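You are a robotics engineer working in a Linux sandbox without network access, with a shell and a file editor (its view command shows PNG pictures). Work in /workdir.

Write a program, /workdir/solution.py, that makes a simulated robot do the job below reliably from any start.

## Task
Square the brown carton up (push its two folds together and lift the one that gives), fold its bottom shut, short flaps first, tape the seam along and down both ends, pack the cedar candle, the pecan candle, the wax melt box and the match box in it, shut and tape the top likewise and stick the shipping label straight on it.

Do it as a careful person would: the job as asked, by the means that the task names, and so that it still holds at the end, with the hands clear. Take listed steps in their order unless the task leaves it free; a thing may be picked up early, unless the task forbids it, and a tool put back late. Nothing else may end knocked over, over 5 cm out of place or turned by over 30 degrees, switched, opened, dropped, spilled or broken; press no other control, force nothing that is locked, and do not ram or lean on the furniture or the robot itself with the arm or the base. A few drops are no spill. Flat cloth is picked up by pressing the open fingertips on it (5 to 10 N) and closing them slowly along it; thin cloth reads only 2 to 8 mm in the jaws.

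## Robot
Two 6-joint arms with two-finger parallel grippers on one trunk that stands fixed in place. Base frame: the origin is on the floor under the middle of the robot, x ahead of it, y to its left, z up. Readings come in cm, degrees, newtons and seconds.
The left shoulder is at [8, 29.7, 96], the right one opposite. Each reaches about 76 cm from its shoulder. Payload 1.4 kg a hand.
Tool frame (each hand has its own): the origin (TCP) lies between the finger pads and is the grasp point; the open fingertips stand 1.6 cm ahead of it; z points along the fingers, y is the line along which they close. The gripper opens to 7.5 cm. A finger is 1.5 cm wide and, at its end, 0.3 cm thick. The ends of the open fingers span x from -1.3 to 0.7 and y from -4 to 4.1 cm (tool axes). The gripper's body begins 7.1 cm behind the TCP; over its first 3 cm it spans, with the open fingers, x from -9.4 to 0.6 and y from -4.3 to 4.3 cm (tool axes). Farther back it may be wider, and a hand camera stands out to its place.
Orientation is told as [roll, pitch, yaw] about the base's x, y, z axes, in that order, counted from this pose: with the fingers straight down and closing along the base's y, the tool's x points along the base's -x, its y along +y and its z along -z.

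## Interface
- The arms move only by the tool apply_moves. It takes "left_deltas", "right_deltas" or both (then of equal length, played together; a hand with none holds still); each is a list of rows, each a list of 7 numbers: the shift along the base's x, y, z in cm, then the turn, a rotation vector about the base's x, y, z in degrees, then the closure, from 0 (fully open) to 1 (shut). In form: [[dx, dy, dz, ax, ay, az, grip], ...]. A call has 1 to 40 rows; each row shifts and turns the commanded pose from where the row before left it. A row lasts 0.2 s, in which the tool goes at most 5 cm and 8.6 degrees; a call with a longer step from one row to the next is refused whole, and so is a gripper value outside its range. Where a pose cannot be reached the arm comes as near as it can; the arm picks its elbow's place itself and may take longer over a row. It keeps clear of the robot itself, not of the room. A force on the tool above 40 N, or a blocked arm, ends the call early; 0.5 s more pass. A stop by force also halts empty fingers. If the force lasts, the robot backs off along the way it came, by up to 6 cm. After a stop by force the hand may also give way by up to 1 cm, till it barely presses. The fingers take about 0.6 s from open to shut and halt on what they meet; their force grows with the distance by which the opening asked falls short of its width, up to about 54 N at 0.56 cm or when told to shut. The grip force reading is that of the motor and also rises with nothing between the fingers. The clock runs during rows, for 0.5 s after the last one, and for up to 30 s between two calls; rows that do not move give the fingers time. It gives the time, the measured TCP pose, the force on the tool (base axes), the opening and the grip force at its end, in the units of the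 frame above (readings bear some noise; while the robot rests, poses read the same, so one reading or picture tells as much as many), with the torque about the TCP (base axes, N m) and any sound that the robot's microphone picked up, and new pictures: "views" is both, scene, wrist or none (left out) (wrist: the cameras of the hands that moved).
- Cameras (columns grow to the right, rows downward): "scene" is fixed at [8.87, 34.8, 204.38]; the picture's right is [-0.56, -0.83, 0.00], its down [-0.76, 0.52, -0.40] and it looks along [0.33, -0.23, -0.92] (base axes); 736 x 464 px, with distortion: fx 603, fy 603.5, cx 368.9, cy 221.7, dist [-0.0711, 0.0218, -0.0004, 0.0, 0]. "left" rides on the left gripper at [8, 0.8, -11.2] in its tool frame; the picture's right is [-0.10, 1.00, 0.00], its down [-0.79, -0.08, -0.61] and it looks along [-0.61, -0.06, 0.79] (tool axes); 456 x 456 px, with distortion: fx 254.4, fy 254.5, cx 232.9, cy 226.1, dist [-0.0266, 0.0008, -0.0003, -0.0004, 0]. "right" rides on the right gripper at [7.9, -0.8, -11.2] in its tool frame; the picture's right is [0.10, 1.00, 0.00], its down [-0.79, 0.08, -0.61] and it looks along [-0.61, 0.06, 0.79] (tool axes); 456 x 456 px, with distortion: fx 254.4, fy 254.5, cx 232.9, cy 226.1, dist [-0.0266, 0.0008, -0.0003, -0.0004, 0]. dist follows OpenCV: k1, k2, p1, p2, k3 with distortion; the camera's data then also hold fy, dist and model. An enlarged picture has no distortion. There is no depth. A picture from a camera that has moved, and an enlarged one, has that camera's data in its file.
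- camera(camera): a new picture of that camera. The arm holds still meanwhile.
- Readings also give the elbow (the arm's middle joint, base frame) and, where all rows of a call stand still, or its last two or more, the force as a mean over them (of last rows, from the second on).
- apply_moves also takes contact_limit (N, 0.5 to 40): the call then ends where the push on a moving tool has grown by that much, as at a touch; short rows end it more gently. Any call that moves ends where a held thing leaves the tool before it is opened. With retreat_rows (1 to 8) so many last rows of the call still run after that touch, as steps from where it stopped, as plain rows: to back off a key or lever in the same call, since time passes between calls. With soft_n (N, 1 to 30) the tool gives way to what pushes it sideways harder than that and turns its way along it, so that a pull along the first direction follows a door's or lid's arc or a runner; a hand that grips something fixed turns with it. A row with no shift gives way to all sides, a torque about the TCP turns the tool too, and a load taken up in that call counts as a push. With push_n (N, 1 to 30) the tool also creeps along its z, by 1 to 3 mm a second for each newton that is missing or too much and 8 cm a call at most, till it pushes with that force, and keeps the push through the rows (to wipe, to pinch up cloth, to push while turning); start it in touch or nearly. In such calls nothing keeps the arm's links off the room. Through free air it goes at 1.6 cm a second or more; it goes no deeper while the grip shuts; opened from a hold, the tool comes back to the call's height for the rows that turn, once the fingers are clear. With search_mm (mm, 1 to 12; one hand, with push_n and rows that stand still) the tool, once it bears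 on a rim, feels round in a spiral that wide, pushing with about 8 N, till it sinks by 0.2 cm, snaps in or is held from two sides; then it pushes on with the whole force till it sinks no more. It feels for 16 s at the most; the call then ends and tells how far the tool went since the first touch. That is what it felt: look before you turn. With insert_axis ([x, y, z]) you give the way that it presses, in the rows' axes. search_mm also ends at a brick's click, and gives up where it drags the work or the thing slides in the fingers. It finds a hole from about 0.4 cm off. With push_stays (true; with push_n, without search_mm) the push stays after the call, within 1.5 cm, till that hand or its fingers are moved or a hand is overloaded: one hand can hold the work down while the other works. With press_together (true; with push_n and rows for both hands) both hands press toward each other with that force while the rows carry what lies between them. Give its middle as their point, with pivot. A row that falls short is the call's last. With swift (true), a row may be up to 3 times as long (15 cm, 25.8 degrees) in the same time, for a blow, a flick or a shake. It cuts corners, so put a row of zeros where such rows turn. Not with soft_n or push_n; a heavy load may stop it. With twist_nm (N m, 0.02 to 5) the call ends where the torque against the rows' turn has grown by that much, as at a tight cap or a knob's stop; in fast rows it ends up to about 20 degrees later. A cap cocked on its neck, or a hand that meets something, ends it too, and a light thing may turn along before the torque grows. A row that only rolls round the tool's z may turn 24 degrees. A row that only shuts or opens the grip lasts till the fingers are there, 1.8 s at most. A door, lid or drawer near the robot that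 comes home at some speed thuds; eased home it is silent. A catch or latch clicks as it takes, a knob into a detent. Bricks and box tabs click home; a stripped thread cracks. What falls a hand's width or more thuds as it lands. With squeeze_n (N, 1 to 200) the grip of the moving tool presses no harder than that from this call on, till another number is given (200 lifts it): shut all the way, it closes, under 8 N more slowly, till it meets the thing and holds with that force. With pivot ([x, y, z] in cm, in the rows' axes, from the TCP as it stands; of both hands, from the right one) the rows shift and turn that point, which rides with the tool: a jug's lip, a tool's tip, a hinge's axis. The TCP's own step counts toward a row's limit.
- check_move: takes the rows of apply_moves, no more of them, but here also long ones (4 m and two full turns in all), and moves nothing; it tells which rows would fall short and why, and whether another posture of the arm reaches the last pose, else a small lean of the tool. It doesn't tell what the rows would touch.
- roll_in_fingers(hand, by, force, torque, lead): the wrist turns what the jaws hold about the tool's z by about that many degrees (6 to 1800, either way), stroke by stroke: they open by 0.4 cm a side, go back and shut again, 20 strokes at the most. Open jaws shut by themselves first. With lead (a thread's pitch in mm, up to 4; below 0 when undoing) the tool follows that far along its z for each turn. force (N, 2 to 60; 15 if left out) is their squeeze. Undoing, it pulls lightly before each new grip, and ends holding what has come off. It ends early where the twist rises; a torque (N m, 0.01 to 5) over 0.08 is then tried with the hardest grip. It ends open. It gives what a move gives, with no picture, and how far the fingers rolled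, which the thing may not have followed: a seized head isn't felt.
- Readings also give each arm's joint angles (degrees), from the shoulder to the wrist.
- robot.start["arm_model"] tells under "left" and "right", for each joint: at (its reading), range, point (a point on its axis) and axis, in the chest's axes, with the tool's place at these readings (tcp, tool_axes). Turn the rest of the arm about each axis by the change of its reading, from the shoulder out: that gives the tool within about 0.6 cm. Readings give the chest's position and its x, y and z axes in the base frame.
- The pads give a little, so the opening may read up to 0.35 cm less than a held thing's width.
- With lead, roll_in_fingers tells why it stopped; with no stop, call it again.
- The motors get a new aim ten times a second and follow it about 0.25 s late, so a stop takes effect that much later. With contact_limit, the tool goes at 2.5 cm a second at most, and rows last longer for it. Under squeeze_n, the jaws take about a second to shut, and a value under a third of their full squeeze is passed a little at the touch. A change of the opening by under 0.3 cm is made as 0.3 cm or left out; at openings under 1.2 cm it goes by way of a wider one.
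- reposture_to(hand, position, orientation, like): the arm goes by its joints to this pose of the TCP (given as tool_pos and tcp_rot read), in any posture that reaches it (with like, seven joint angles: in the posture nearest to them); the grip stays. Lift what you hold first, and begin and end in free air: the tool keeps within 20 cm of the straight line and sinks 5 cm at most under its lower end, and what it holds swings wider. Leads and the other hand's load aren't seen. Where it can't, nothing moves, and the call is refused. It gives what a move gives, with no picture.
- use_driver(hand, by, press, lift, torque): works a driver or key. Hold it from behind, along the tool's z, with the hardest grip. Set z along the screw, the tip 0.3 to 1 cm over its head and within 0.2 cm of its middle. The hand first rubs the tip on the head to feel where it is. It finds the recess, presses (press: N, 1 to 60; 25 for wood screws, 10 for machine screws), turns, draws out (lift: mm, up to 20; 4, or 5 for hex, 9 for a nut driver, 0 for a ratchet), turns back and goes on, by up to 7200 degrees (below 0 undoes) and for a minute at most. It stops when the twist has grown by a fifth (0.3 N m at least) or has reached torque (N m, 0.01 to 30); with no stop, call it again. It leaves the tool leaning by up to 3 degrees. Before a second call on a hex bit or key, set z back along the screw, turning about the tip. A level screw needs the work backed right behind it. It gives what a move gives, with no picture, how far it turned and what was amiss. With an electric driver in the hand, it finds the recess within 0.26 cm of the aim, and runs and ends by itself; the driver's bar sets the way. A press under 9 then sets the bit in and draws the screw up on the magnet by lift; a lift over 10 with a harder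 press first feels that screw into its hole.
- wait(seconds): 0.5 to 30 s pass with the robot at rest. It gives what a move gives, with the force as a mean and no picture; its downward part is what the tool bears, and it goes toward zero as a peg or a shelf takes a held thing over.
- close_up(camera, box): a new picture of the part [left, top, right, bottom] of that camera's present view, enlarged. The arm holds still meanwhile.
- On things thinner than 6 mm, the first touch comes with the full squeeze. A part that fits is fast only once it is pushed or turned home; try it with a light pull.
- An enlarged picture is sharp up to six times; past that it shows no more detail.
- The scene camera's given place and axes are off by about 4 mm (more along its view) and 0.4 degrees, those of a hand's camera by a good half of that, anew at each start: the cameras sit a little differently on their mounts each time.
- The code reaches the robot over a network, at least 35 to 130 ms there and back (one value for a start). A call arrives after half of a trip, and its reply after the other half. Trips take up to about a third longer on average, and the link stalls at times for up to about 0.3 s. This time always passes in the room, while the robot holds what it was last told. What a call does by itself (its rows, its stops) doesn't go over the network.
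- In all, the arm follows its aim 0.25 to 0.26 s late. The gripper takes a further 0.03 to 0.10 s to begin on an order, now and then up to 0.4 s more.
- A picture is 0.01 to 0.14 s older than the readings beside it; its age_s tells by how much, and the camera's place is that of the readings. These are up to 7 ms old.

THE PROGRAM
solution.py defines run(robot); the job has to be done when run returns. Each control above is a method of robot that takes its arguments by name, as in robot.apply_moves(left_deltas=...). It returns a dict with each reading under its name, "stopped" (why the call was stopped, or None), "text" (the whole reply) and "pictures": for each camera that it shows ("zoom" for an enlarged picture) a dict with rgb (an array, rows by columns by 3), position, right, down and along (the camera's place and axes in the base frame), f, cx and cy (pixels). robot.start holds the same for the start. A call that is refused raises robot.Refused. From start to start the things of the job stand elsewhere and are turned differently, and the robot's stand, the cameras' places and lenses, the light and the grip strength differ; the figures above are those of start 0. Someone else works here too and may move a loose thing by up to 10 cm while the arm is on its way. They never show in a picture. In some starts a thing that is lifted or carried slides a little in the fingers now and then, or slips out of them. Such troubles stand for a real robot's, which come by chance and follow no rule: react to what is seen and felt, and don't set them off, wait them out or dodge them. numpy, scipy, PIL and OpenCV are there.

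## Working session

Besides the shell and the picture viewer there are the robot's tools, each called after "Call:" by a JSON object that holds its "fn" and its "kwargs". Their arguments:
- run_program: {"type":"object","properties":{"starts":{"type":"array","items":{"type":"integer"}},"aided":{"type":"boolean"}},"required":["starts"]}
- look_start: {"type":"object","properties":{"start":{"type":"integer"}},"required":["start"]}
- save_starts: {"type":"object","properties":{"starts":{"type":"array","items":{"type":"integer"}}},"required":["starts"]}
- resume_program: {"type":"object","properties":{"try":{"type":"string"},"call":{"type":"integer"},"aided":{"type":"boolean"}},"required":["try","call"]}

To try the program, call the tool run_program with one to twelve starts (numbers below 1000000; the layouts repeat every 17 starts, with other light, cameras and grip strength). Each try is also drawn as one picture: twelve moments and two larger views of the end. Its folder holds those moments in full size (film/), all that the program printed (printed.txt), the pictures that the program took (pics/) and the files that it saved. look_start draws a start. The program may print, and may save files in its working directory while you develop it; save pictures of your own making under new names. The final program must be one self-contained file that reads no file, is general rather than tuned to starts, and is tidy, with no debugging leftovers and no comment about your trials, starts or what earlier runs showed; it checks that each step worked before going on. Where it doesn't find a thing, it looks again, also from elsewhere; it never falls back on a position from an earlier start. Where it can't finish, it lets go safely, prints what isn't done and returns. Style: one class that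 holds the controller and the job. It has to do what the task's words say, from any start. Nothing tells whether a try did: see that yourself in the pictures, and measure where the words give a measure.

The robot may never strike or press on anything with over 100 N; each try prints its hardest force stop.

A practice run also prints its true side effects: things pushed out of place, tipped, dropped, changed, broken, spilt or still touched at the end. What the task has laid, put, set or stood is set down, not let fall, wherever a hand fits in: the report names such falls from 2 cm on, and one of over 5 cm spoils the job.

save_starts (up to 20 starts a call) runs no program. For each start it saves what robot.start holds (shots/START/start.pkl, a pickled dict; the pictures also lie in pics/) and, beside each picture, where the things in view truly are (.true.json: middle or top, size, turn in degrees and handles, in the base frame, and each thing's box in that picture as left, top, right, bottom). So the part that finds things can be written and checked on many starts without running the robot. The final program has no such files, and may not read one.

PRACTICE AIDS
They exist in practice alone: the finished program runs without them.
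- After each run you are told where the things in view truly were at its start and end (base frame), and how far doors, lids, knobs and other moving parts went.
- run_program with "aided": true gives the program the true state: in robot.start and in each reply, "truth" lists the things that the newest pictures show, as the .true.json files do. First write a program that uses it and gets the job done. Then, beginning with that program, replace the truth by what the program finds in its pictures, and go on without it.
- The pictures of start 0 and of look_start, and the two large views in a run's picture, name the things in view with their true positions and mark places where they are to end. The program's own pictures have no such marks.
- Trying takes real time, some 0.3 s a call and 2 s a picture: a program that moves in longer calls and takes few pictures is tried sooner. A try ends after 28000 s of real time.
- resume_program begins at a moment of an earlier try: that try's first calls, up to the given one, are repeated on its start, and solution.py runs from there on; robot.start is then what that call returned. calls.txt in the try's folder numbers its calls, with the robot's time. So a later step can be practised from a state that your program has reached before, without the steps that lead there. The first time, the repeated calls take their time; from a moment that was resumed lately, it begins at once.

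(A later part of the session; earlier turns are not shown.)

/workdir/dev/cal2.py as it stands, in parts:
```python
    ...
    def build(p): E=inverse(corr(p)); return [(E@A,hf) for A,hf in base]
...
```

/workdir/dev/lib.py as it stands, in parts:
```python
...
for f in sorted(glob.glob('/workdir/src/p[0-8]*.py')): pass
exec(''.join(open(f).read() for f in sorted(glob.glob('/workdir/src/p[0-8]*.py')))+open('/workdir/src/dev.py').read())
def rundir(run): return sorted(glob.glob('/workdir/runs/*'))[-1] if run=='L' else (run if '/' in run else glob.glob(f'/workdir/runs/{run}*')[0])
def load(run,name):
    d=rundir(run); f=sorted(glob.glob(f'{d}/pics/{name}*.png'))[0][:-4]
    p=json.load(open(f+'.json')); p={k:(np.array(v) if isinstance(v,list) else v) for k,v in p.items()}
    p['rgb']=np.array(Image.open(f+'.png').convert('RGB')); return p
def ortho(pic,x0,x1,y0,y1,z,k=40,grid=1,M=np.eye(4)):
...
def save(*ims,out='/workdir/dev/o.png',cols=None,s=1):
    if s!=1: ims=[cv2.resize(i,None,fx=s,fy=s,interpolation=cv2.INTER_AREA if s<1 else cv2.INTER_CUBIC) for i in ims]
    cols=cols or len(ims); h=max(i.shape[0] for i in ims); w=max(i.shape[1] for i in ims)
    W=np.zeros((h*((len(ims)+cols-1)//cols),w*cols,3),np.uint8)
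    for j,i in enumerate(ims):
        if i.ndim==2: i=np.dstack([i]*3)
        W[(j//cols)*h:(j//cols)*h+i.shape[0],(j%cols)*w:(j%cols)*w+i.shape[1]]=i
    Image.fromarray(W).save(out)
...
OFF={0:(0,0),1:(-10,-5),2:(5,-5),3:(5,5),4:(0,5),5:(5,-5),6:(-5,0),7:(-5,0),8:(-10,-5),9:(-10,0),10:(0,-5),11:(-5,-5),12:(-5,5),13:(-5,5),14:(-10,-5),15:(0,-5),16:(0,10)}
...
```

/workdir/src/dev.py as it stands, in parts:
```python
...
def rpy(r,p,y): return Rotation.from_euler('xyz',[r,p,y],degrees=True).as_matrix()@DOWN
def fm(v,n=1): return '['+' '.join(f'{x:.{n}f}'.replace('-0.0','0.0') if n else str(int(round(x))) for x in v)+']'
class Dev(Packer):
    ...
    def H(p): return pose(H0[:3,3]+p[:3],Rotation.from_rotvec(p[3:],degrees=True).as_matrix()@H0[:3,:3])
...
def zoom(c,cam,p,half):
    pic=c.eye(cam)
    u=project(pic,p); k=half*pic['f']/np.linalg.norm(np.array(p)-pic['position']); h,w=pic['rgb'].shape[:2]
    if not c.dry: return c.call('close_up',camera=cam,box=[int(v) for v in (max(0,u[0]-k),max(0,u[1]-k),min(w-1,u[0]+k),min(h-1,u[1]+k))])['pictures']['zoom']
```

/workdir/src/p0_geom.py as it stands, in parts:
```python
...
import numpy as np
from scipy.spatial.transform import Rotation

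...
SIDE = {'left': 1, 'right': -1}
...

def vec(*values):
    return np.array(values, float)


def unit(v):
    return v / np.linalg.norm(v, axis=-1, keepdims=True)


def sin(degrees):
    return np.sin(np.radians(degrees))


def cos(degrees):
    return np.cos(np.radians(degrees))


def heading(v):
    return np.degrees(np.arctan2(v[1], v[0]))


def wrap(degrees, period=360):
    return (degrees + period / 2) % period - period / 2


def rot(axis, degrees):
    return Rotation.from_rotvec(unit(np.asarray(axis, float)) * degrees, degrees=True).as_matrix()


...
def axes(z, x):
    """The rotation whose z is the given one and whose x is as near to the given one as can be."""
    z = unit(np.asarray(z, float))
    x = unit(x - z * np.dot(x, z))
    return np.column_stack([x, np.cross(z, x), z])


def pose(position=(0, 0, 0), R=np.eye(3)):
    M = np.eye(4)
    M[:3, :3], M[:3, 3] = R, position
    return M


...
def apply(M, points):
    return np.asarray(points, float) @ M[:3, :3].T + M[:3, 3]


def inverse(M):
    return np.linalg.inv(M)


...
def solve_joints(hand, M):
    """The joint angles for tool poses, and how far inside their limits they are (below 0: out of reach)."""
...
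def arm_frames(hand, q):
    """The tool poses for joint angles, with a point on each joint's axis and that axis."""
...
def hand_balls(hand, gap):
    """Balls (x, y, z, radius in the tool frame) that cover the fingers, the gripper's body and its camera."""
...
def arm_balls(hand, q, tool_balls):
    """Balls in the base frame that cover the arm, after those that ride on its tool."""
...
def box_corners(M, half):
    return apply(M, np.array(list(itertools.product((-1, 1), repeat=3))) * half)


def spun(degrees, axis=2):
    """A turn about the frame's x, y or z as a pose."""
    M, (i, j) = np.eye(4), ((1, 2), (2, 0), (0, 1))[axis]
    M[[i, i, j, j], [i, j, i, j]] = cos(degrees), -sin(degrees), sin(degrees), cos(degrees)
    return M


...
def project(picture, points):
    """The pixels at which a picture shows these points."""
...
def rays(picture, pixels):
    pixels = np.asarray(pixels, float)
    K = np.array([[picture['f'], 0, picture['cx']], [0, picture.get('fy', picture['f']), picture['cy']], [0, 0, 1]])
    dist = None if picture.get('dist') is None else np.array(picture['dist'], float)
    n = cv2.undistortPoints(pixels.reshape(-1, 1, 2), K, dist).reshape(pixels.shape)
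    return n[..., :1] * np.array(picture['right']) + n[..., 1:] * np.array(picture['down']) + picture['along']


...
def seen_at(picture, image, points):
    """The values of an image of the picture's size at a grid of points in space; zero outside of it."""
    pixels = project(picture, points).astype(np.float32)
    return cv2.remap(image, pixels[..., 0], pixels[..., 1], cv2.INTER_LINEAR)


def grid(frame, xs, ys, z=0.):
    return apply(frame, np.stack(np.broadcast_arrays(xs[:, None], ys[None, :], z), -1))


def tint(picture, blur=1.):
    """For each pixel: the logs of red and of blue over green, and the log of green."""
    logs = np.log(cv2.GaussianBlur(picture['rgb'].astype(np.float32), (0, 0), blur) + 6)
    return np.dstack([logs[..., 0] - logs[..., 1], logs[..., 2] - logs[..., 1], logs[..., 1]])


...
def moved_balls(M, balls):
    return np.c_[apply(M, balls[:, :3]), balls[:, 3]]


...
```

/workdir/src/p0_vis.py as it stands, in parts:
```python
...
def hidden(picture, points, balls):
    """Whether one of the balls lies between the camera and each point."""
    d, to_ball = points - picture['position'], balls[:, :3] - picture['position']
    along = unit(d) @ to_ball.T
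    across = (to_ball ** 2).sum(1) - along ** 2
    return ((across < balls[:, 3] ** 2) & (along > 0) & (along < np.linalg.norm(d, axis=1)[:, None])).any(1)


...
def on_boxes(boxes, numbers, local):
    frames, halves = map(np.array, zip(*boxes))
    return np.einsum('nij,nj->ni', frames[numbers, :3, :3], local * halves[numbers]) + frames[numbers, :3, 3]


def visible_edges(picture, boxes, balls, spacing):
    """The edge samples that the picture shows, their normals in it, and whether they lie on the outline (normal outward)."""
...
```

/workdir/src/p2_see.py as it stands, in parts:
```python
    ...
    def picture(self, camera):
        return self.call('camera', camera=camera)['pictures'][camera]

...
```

View /workdir/dev/o.png

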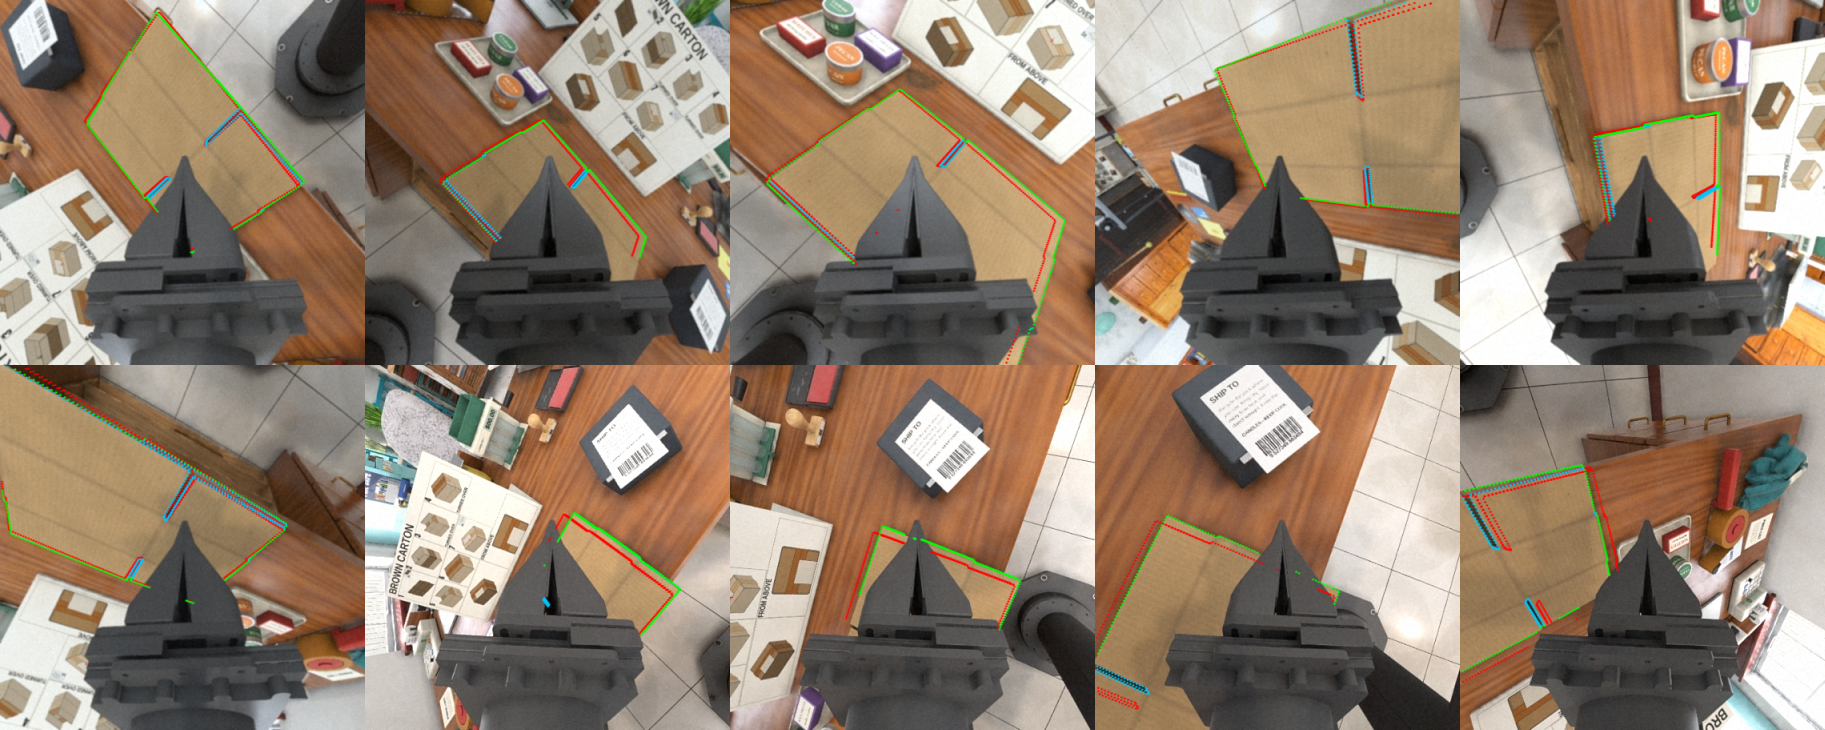

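```bash
cd /workdir; cat > dev/cal3.py <<'E'
exec(open('/workdir/dev/lib.py').read())
from scipy.optimize import least_squares
base,out=pickle.load(open('/workdir/dev/cal2.pkl','rb'))
for hand in SIDE:
    D=[];Q=[];obs=[]
    for h,M,q,pic,p,ql,n,lk,balls,aim in out:
        if h!=hand: continue
        E=pose(M[:3,3]+p[:3],Rotation.from_rotvec(p[3:],degrees=True).as_matrix())@pose(-M[:3,3]); T=E@M
        q0=solve_joints(h,M)[0]; D.append(solve_joints(h,T)[0]-q0); Q.append(q0)
        bx=[(inverse(E)@A,hf) for A,hf in base]; nn,l,nr,o=visible_edges(pic,bx,balls,.7)
        obs.append((M,q0,pic,on_boxes(base,nn,l),project(pic,on_boxes(bx,nn,l)),nr,T,solve_joints(h,aim)[0]-q0))
    D=np.array(D); print(hand,'dq mean',fm(D.mean(0),2),'sd',fm(D.std(0),2))
    def gtau(q):
        M,P,A=arm_frames(hand,q); coms=[(P[1]+P[2])/2,(P[2]+P[3])/2,(P[3]+P[4])/2,apply(M,(-3,0,-10))]; ms=[1.2,1,.4,.9]; first=[1,2,3,5]
        return np.array([sum(m*-9.81*np.cross(A[j],c-P[j])[2]/100 for m,c,f in zip(ms,coms,first) if f>=j) for j in range(6)])
    G=[gtau(o[1]) for o in obs]
    def true(x,o,g,mode):
        dq=x[:6].copy()
        if mode>=1: dq+=x[12:18]*g
        if mode>=2: dq+=x[18:24]*np.tanh(g/.1)
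        if mode>=3: dq+=x[24:30]*o[7]
        return arm_frames(hand,o[1]+dq)[0]
    def res(x,mode,per=False):
        r=[]
        for o,g in zip(obs,G):
            T=true(x,o,g,mode)@pose(x[6:9],Rotation.from_rotvec(x[9:12],degrees=True).as_matrix())
            e=((project(o[2],apply(o[0]@inverse(T),o[3]))-o[4])*o[5]).sum(1); r.append(e/np.sqrt(len(e))*3)
        return [np.linalg.norm(e)/3 for e in r] if per else np.r_[np.concatenate(r),x[:6]/3,x[6:9]/.2,x[9:12]/.25,x[12:]/1]
    print('raw px',np.mean(res(np.zeros(30),0,True)))
    for mode in range(4):
        x=least_squares(res,np.zeros(30),args=(mode,)).x
        pe=[true(x,o,g,mode)[:3,3]+(true(x,o,g,mode)[:3,:3]@x[6:9])-o[6][:3,3] for o,g in zip(obs,G)]
        print(mode,'px',f'{np.mean(res(x,mode,True)):.2f}','off',fm(x[:6],2),'mount',fm(x[6:12],2),'sag',fm(x[12:18],2),'play',fm(x[18:24],2),fm(x[24:],2),'tcp sd',fm(np.std(pe,0),2))
E
python3 dev/cal3.py
```

```text
left dq mean [0.37 0.33 0.81 -1.48 -0.59 2.31] sd [0.57 1.01 1.96 2.09 0.50 1.12]
raw px 4.1262386264297
0 px 1.28 off [0.51 0.03 0.28 -0.48 -1.01 2.41] mount [0.00 0.13 0.17 0.01 -0.14 0.00] sag [0.00 0.00 0.00 0.00 0.00 0.00] play [0.00 0.00 0.00 0.00 0.00 0.00] [0.00 0.00 0.00 0.00 0.00 0.00] tcp sd [0.27 0.25 0.41]
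1 px 1.23 off [0.46 -0.69 0.67 -0.32 -0.95 2.42] mount [0.05 0.12 0.35 0.05 0.11 0.00] sag [0.00 0.04 0.08 0.53 0.70 0.18] play [0.00 0.00 0.00 0.00 0.00 0.00] [0.00 0.00 0.00 0.00 0.00 0.00] tcp sd [0.27 0.26 0.41]
2 px 1.15 off [0.44 -0.51 0.29 -0.44 -0.95 2.43] mount [0.03 0.09 0.32 0.00 0.16 0.01] sag [0.00 0.04 0.00 0.87 -0.10 0.18] play [0.00 0.06 0.03 -0.19 0.40 0.01] [0.00 0.00 0.00 0.00 0.00 0.00] tcp sd [0.26 0.27 0.42]
3 px 0.82 off [0.36 -0.11 -0.11 -0.31 -0.83 2.35] mount [0.01 0.12 0.25 0.23 0.01 0.00] sag [0.00 0.02 0.05 0.62 -0.43 0.09] play [0.00 0.01 0.01 -0.14 0.29 0.17] [-0.54 0.07 -0.11 -0.14 -0.14 -0.17] tcp sd [0.26 0.21 0.40]
right dq mean [1.67 -3.38 3.65 -3.48 -1.53 0.46] sd [0.80 1.48 2.70 2.38 0.77 1.19]
raw px 9.237404966034132
0 px 1.99 off [1.02 -0.11 1.22 -3.53 -0.75 -0.56] mount [0.28 -0.14 -0.85 -0.33 -0.11 0.01] sag [0.00 0.00 0.00 0.00 0.00 0.00] play [0.00 0.00 0.00 0.00 0.00 0.00] [0.00 0.00 0.00 0.00 0.00 0.00] tcp sd [0.25 0.28 0.29]
1 px 1.39 off [1.10 -4.28 3.21 -4.81 -0.79 -0.54] mount [0.12 -0.14 -0.42 -0.36 0.32 0.01] sag [0.00 0.24 0.10 0.15 1.37 1.09] play [0.00 0.00 0.00 0.00 0.00 0.00] [0.00 0.00 0.00 0.00 0.00 0.00] tcp sd [0.30 0.25 0.28]
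2 px 1.40 off [1.09 -3.76 2.84 -4.76 -0.79 -0.54] mount [0.14 -0.14 -0.43 -0.36 0.28 0.01] sag [0.00 0.24 0.10 0.15 1.29 0.32] play [0.00 -0.42 0.31 0.01 0.02 0.20] [0.00 0.00 0.00 0.00 0.00 0.00] tcp sd [0.29 0.25 0.28]
3 px 1.31 off [1.17 -3.78 3.25 -4.77 -0.83 -0.50] mount [0.15 -0.15 -0.38 -0.38 0.27 0.01] sag [0.00 0.22 0.03 0.21 1.32 0.19] play [0.00 -0.42 0.36 0.02 0.11 0.14] [0.41 0.20 0.18 0.11 0.22 -0.27] tcp sd [0.29 0.26 0.29]
```

```bash
cd /workdir; cat >> dev/lib.py <<'E'
def shot(i,cam='scene'):
    st=pickle.load(open(f'/workdir/shots/{i}/start.pkl','rb')); p=st['pictures'][cam]
    return {k:np.array(v) if isinstance(v,list) else v for k,v in p.items()},st
E
python3 - <<'E'
exec(open('/workdir/dev/lib.py').read())
ims=[]
for i in (0,1,2,3,4,6,7,8,9,10,11,12,13,14,16,19,24,31):
    p,st=shot(i); im=ortho(p,15,85,-60,80,76,4.4,0); cv2.putText(im,str(i),(3,20),0,.7,(255,255,0),2); ims.append(im)
save(*ims,cols=3)
E
```

```text
(no output)
```

View /workdir/dev/o.png

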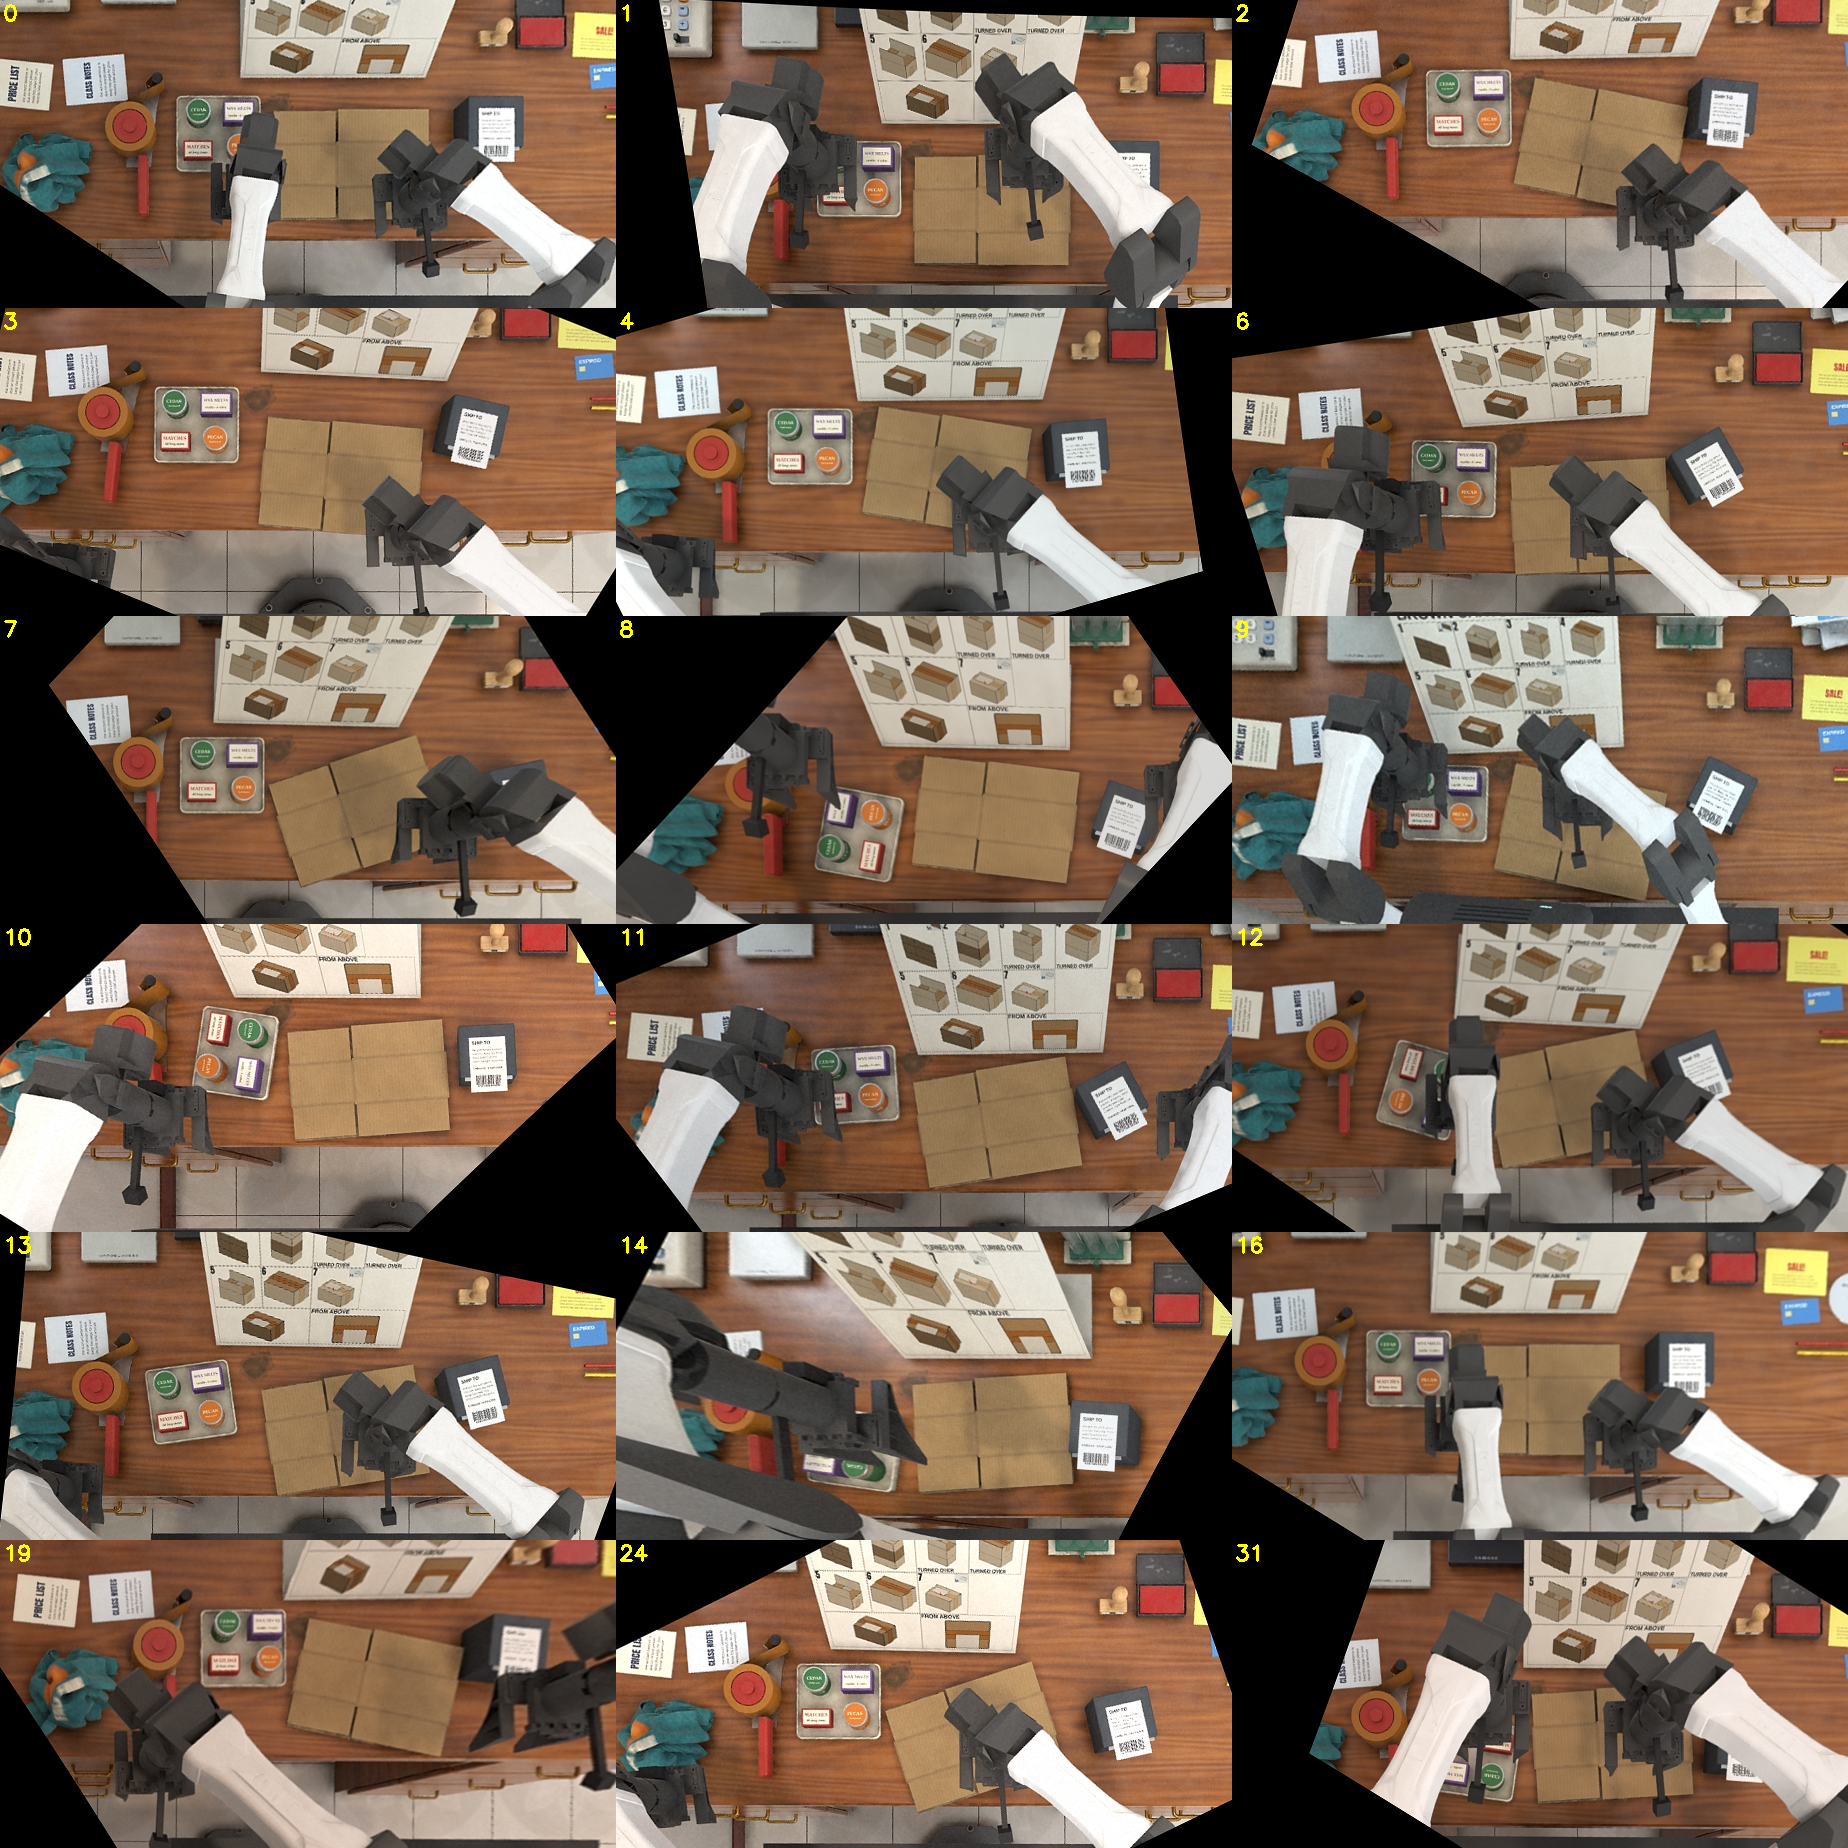

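```bash
cd /workdir; python3 - <<'E'
exec(open('/workdir/dev/lib.py').read())
base,out=pickle.load(open('/workdir/dev/cal2.pkl','rb')); T=pickle.load(open('dev/T5.pkl','rb'))
for n in ('cedar candle','pecan candle','wax melt box','match box','shipping label','red tape gun'): print({k:v for k,v in T[n].items() if k!='box'})
print(list(T))
def crop(pic,p,half):
    u=project(pic,p); k=half*pic['f']/((np.array(p)-pic['position'])@pic['along'])
    A=np.array([[200/k,0,200-u[0]*200/k],[0,200/k,200-u[1]*200/k]]); return cv2.warpAffine(pic['rgb'],A,(400,400),flags=cv2.INTER_CUBIC)
ims=[crop(out[k][3],(58,25,78),11) for k in (8,4)]+[crop(out[k][3],(49,-36,82),11) for k in (28,32)]
z=[load('053_start5',n) for n in sorted(f.split('/')[-1][:-4] for f in glob.glob('runs/053_start5/pics/*zoom.png'))]
ims+=[crop(z[2],(58,25,78),11),crop(z[3],(58,45,78),17),crop(z[0],(49,-36,82),11),crop(load('047','191_left'),apply(pose(load('047','191_left')['position']),load('047','191_left')['along']*20-load('047','191_left')['down']*8),14)]
save(*ims,cols=4)
E
```

```text
{'name': 'cedar candle', 'centre': [62.0, 29.4, 78.3], 'size': [5.4, 5.4, 3.8], 'yaw': -91.0, 'tilt': 0, 'foot_top_z': [76.4, 80.2]}
{'name': 'pecan candle', 'centre': [54.0, 20.6, 78.3], 'size': [5.4, 5.4, 3.8], 'yaw': -91.0, 'tilt': 0, 'foot_top_z': [76.4, 80.2]}
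{'name': 'wax melt box', 'centre': [62.0, 20.4, 77.8], 'size': [7.0, 4.8, 2.8], 'yaw': -91.0, 'tilt': 0, 'foot_top_z': [76.4, 79.2]}
{'name': 'match box', 'centre': [54.0, 29.7, 77.5], 'size': [6.6, 4.0, 2.2], 'yaw': -91.0, 'tilt': 0, 'foot_top_z': [76.4, 78.6]}
{'name': 'shipping label', 'centre': [49.3, -35.9, 83.5], 'size': [7.6, 11.4, 0.0], 'yaw': -118.0, 'tilt': 0, 'foot_top_z': [83.4, 83.6]}
{'name': 'red tape gun', 'centre': [53.2, 45.5, 78.9], 'size': [30.7, 12.5, 5.8], 'yaw': -4.0, 'tilt': 0, 'foot_top_z': [76.0, 81.8], 'handles': [[43.8, 44.4, 78.9]]}
['brown carton', 'cedar candle', 'brown carton inside', 'pecan candle', 'wax melt box', 'match box', 'shipping label', 'brown carton back bottom flap', 'brown carton back wall', 'brown carton front bottom flap', 'brown carton left bottom flap', 'brown carton left wall', 'brown carton back top flap', 'brown carton front top flap', 'brown carton left top flap', 'teal t-shirt', 'label feeder', 'red tape gun', 'brown carton right bottom flap', 'brown carton right wall']
```

View /workdir/dev/o.png

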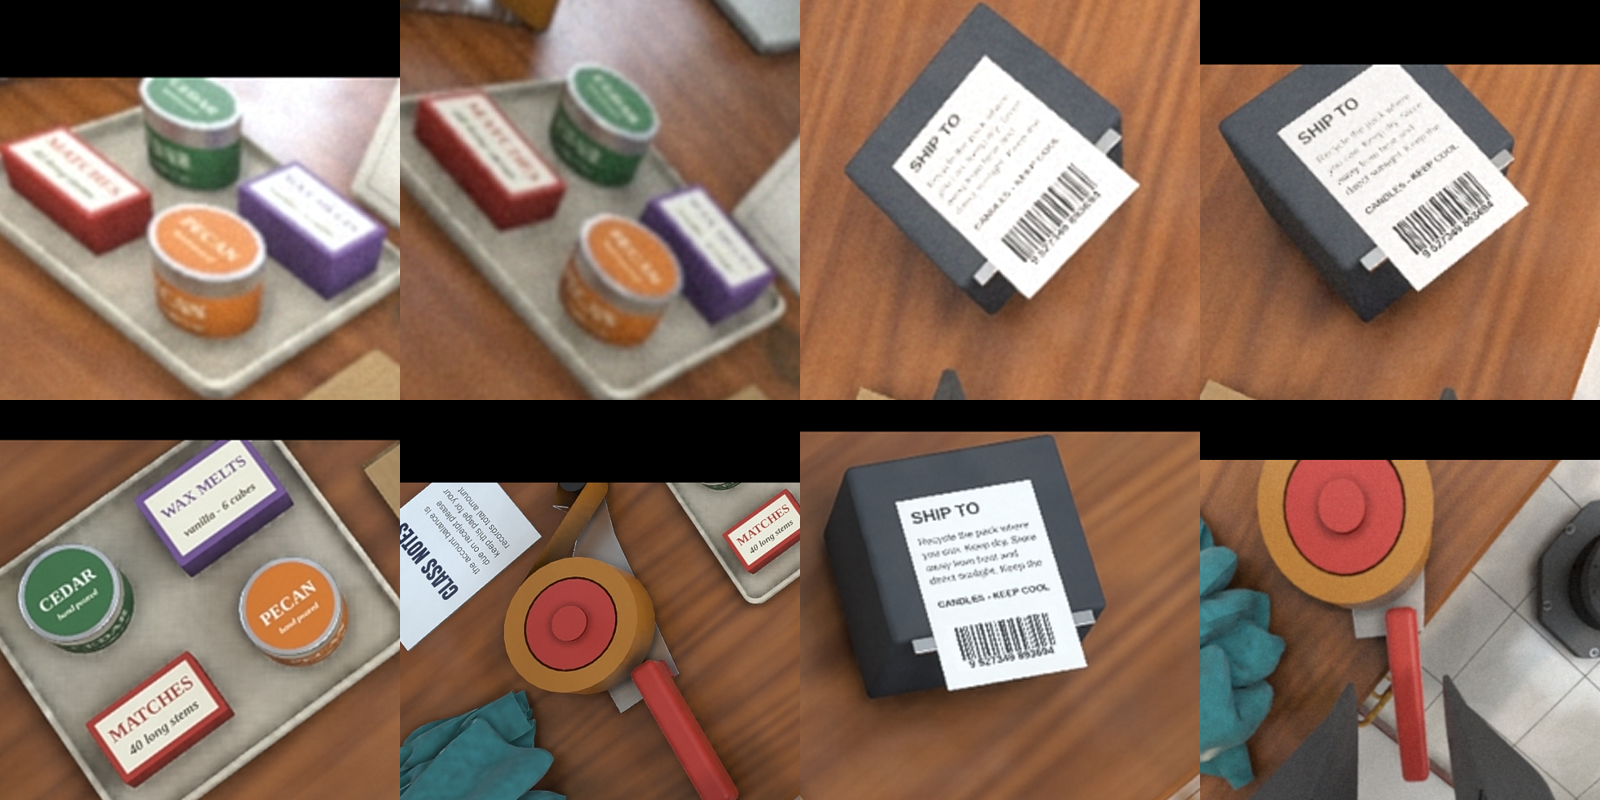

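```bash
cd /workdir; python3 - <<'E'
exec(open('/workdir/dev/lib.py').read())
import collections
D=collections.defaultdict(list)
for i in range(37):
    T=pickle.load(open(f'dev/T{i%17}.pkl','rb')); ox,oy=OFF[i%17]
    for cam in ('scene','left','right'):
        p,st=shot(i,cam); t=tint(p,.6); balls=np.vstack([arm_balls(h,solve_joints(h,pose(st[h+'_tool_pos'],rpy(*st[h+'_tcp_rot'])))[0],hand_balls(h,7.5))+(0,0,0,1.5*(cam=='scene')) for h in SIDE if cam in('scene',)] or [moved_balls(pose(st[cam+'_tool_pos'],rpy(*st[cam+'_tcp_rot'])),hand_balls(cam,7.5)[:-5]+(0,0,0,.3))])
        def add(n,c,r,key,k=.15):
            P=grid(pose(c),np.linspace(-r,r,15),np.linspace(-r,r,15)); u=project(p,P); h,w=t.shape[:2]
            if hidden(p,P.reshape(-1,3),balls).any() or u.min()<3 or u[...,0].max()>w-3 or u[...,1].max()>h-3 or unit(vec(*c)-p['position'])@p['along']<.6: return
            v=seen_at(p,t,P).reshape(-1,3); o=np.argsort(-v@key); D[n].append(np.median(v[o[:int(k*len(o))]],0))
        top=lambda n:(*T[n]['centre'][:2],T[n]['foot_top_z'][1])
        add('cedar',top('cedar candle'),2.4,vec(-1,0,0),.4); add('pecan',top('pecan candle'),2,vec(1,-1,0),.4); add('wax',top('wax melt box'),4,vec(0,1,0)); add('match',top('match box'),3.8,vec(1,0,0))
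        add('label',top('shipping label'),3,vec(0,0,1),.3); add('feeder',top('shipping label'),6,vec(0,0,-1),.3)
        if 'red tape gun' in T:
            g=T['red tape gun']; R=rot(Z,g['yaw']); H=pose(vec(*g['centre'])+R@vec(-2.4,-1.7,0),R)
            add('hub',apply(H,(6.15,2.7,2.6)),2,vec(1,0,0),.8); add('roll',apply(H,(6.15,2.7,2.4)),5,vec(0,-1,0),.2); add('handle',apply(H,(-7,0,1)),2,vec(1,0,0),.3)
        add('tray',(*np.mean([T[n]['centre'][:2] for n in ('cedar candle','pecan candle','wax melt box','match box')],0),76.4),1,vec(0,0,1),.8)
        add('wood',(62+ox,-23+oy,76),2,vec(0,0,1),1); add('wood2',(35+ox,33+oy,76),2,vec(0,0,1),1)
        add('board',(70+ox,oy+4,81.6),3,vec(0,0,1),.3); add('card',vec(*T['brown carton left wall']['centre']),2,vec(0,0,1),1)
        add('shirt',(42+ox,66+oy,78),3,vec(-1,0,0),.5)
for n,v in D.items():
    q=np.quantile(v,[0,.05,.5,.95,1],axis=0); print(f'{n:7s}{len(v):3d}',*(fm(q[:,k],2) for k in range(3)))
E
```

```text
cedar   45 [-0.58 -0.46 -0.40 -0.19 0.05] [-0.43 -0.41 -0.36 -0.15 0.02] [4.59 4.68 4.81 5.25 5.49]
hub     33 [0.53 0.72 0.94 1.00 1.01] [-0.28 -0.16 -0.10 0.03 0.02] [4.04 4.06 4.26 4.61 4.79]
roll    18 [0.38 0.39 0.42 0.45 0.49] [-0.96 -0.83 -0.71 -0.63 -0.61] [4.42 4.51 4.65 4.79 5.09]
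handle  32 [0.48 0.77 0.94 1.14 1.18] [-0.30 -0.27 -0.12 0.06 0.05] [3.63 3.80 4.22 4.62 4.67]
wood    38 [0.03 0.07 0.37 0.42 0.45] [-0.45 -0.36 -0.30 0.08 0.01] [4.24 4.38 4.57 4.97 5.19]
board   41 [0.01 0.00 0.04 0.07 0.10] [-0.11 -0.10 0.07 0.01 0.00] [5.23 5.27 5.37 5.56 5.56]
shirt   10 [-0.67 -0.66 -0.64 -0.59 -0.58] [0.01 0.01 0.02 0.05 0.06] [4.45 4.47 4.53 4.62 4.64]
pecan   59 [0.19 0.34 0.51 0.57 0.58] [-0.79 -0.76 -0.67 -0.35 -0.14] [4.38 4.66 4.84 5.18 5.26]
wax     41 [0.09 0.16 0.24 0.33 0.34] [0.03 0.12 0.33 0.43 0.50] [3.91 3.97 4.32 4.87 5.22]
tray    77 [-0.25 0.07 0.08 0.36 0.48] [-0.63 -0.43 -0.13 0.08 0.04] [4.77 4.82 5.05 5.30 5.38]
wood2   52 [0.23 0.33 0.43 0.47 0.51] [-0.48 -0.46 -0.40 -0.31 -0.18] [4.15 4.29 4.51 4.85 4.99]
card    54 [0.08 0.18 0.22 0.26 0.28] [-0.39 -0.38 -0.36 -0.32 -0.28] [4.75 4.80 4.91 5.20 5.28]
match   33 [0.43 0.46 0.64 0.86 0.92] [-0.21 -0.19 -0.16 -0.10 0.06] [3.61 3.88 4.29 4.60 4.67]
label   20 [0.06 0.03 0.00 0.01 0.02] [0.03 0.03 0.00 0.01 0.01] [5.47 5.47 5.54 5.56 5.56]
feeder  13 [0.04 0.04 0.01 0.02 0.03] [0.00 0.01 0.02 0.05 0.06] [4.26 4.32 4.48 4.59 4.61]
```

```bash
cd /workdir; python3 - <<'E'
p='src/dev.py'; s=open(p).read()
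s=s.replace("""f'{x:.{n}f}'.replace('-0.0','0.0') if n""","""f'{round(float(x),n)+0.:.{n}f}' if n""")
open(p,'w').write(s)
E
cat >> src/p0_vis.py <<'E'


def colour_masks(picture, colour):
    """Masks of the pixels that have this colour, from a lenient one to a strict one."""
    red, blue, light = np.moveaxis(tint(picture, .8), -1, 0)
    strength = np.hypot(red, blue)
    if colour == 'white':
        return [(strength < .17) & (light > level) for level in (4.85, 5.1, 5.3)]
    hue, spread = HUES[colour]
    near = np.abs(wrap(np.degrees(np.arctan2(blue, red)) - hue)) < spread
    return [near & (strength > level) for level in (.13, .25, .42, .62)]


def blobs(picture, colour):
    """The rays to the convex outlines of this colour's patches that lie wholly in the picture."""
    for mask in colour_masks(picture, colour):
        for contour in cv2.findContours(mask.astype(np.uint8), cv2.RETR_EXTERNAL, cv2.CHAIN_APPROX_SIMPLE)[0]:
            hull = cv2.convexHull(contour)[:, 0]
            if cv2.contourArea(hull) > 60 and hull.min() > 0 and (hull.max(0) < np.array(mask.shape[::-1]) - 1).all():
                yield rays(picture, hull)


def fit_outline(picture, outline, build, spread):
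    """The parameters for which the convex shape that build makes of them has this outline, and the misfit in cm."""
    middle = unit(unit(outline).mean(0))
    frame = axes(middle, picture['right'])
    ways = frame[:, :2] @ np.array([cos(np.arange(0, 360, 15)), sin(np.arange(0, 360, 15))])
    extent = lambda d: (d / (d @ middle)[:, None] @ ways).max(0)
    distance = (build(np.zeros(len(spread))).mean(0) - picture['position']) @ middle
    misfit = lambda p: (extent(build(p[1:] * spread) - picture['position']) - extent(outline)) * distance + .06 * p[0]
    p = least_squares(lambda p: np.r_[misfit(p) / .12, p], np.zeros(len(spread) + 1), diff_step=1e-3, max_nfev=15).x
    return p[1:] * spread, np.sqrt(np.mean(misfit(p) ** 2))


def sightings(picture, colour, shape):
    """The places, turned about the vertical, at which a patch of this colour fits the shape, each with its misfit in cm."""
    size = cv2.contourArea(cv2.convexHull(shape[:, :2].astype(np.float32)))
    for outline in blobs(picture, colour):
        if outline[:, 2].max() > -.3:
            continue
        flat = (picture['position'] + outline * (shape[:, 2].mean() - picture['position'][2]) / outline[:, 2:])[:, :2]
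        centre, (long, short), yaw = cv2.minAreaRect(flat.astype(np.float32))
        if .6 * size < long * short < 3.5 * size:
            place = lambda p: pose((centre[0] + p[0], centre[1] + p[1], 0)) @ spun(yaw + 90 * (short > long) + p[2])
            p, misfit = fit_outline(picture, outline, lambda p: apply(place(p), shape), vec(3, 3, 30))
            yield misfit, place(p)


def disc(radius, x, y, z):
    return np.array([(x + radius * cos(a), y + radius * sin(a), z) for a in range(0, 360, 10)])


def block(length, width, low, high):
    return box_corners(pose((0, 0, (low + high) / 2)), vec(length, width, high - low) / 2)
E
sed -i 's/^from scipy.spatial.transform import Rotation/from scipy.optimize import least_squares\nfrom scipy.spatial.transform import Rotation/' src/p0_geom.py
python3 - <<'E'
p='/workdir/src/p0_geom.py'; s=open(p).read()
s=s.replace("\n\ndef vec(*values):","""
# Colours as the direction and its spread in the plane of log(red / green) and log(blue / green).
HUES = {'green': (-138, 25), 'orange': (-54, 14), 'red': (-10, 17), 'purple': (55, 35), 'teal': (178, 20)}


def vec(*values):""",1)
open(p,'w').write(s)
E
python3 - <<'E'
exec(open('/workdir/dev/lib.py').read())
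import time,collections
T=pickle.load(open('dev/T5.pkl','rb')); g=T['red tape gun']; R=rot(Z,g['yaw']); H=pose(vec(*g['centre'])+R@vec(-2.4,-1.7,0),R)
z=[load('053_start5',n) for n in sorted(f.split('/')[-1][:-4] for f in glob.glob('runs/053_start5/pics/*zoom.png'))]
def dims(pic,col,mk,x0,sp):
    best=[]
    for o in blobs(pic,col):
        P=mk(np.array(x0,float)); 
        if np.linalg.norm(unit(o.mean(0))-unit(P.mean(0)-pic['position']))>.02: continue
        p,e=fit_outline(pic,o,lambda p:mk(x0+p),np.array(sp,float)); best.append((round(e,3),fm(x0+p,2)))
    print(col,sorted(best)[:4])
dims(z[3],'red',lambda p:apply(H,disc(p[0],p[1],p[2],2.5)),[3.6,6.15,2.7],[1,1,1])
dims(z[3],'red',lambda p:apply(H@pose((p[0],p[1],0))@spun(p[5]),block(p[2],p[3],-p[4],p[4])),[-6.95,0,12.5,2.3,1.5,0],[1,1,1,.1,1,5])
for n,c in (('cedar candle','green'),('pecan candle','orange')):
    dims(z[2],c,lambda p:disc(p[0],T[n]['centre'][0]+p[1],T[n]['centre'][1]+p[2],80.2),[2.3,0,0],[1,1,1])
SH={'cedar candle':('green',disc(2.35,0,0,80.2)),'pecan candle':('orange',disc(2.35,0,0,80.2)),'wax melt box':('purple',block(7,4.8,76.4,79.2)),'match box':('red',block(6.6,4,76.4,78.6)),'shipping label':('white',block(11.4,7.6,83.5,83.5))}
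for n,(c,sh) in SH.items():
    t=time.time(); r=sorted(sightings(z[0 if 'label' in n else 2],c,sh),key=lambda r:r[0]); print(n,[(round(e,2),fm(M[:2,3]-T[n]['centre'][:2]),round(wrap(heading(M[:,0])-T[n]['yaw'],90))) for e,M in r[:5]],f'{time.time()-t:.2f}')
E
```

```text
red [(np.float64(0.012), '[3.67 5.97 3.61]'), (np.float64(0.012), '[3.67 5.97 3.61]'), (np.float64(0.012), '[3.67 5.97 3.61]'), (np.float64(0.012), '[3.67 5.97 3.61]')]
red [(np.float64(0.085), '[-6.39 0.72 13.02 2.20 1.03 0.46]'), (np.float64(0.085), '[-6.41 0.69 12.93 2.17 1.05 0.50]'), (np.float64(0.095), '[-6.37 0.72 12.99 2.23 1.07 0.41]'), (np.float64(0.151), '[-6.32 0.62 12.90 2.31 1.16 -0.74]')]
green [(np.float64(0.014), '[2.29 0.12 0.84]'), (np.float64(0.015), '[2.42 0.12 0.83]'), (np.float64(0.018), '[2.36 0.12 0.83]'), (np.float64(0.094), '[2.00 0.12 0.71]')]
orange [(np.float64(0.013), '[2.27 0.13 0.72]'), (np.float64(0.014), '[2.35 0.13 0.72]'), (np.float64(0.014), '[2.35 0.13 0.72]'), (np.float64(0.018), '[2.34 0.13 0.71]')]
cedar candle [(np.float64(0.02), '[0.1 0.8]', 12), (np.float64(0.02), '[0.1 0.8]', 7), (np.float64(0.02), '[0.1 0.8]', -40), (np.float64(0.11), '[0.1 0.7]', 19)] 0.03
pecan candle [(np.float64(0.01), '[0.1 0.7]', 7), (np.float64(0.01), '[0.1 0.7]', 7), (np.float64(0.02), '[0.1 0.7]', -37), (np.float64(0.02), '[0.1 0.7]', -39), (np.float64(0.5), '[-1.7 0.9]', 8)] 0.04
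wax melt box [] 0.01
match box [(np.float64(0.04), '[0.1 0.8]', 0), (np.float64(0.04), '[0.1 0.8]', 0), (np.float64(0.04), '[0.1 0.8]', 0), (np.float64(0.05), '[0.1 0.8]', 0), (np.float64(0.39), '[4.0 18.4]', 31)] 0.04
shipping label [(np.float64(0.03), '[0.5 0.5]', 0), (np.float64(0.22), '[0.5 0.5]', 2), (np.float64(0.23), '[0.5 0.5]', 2)] 0.02
```

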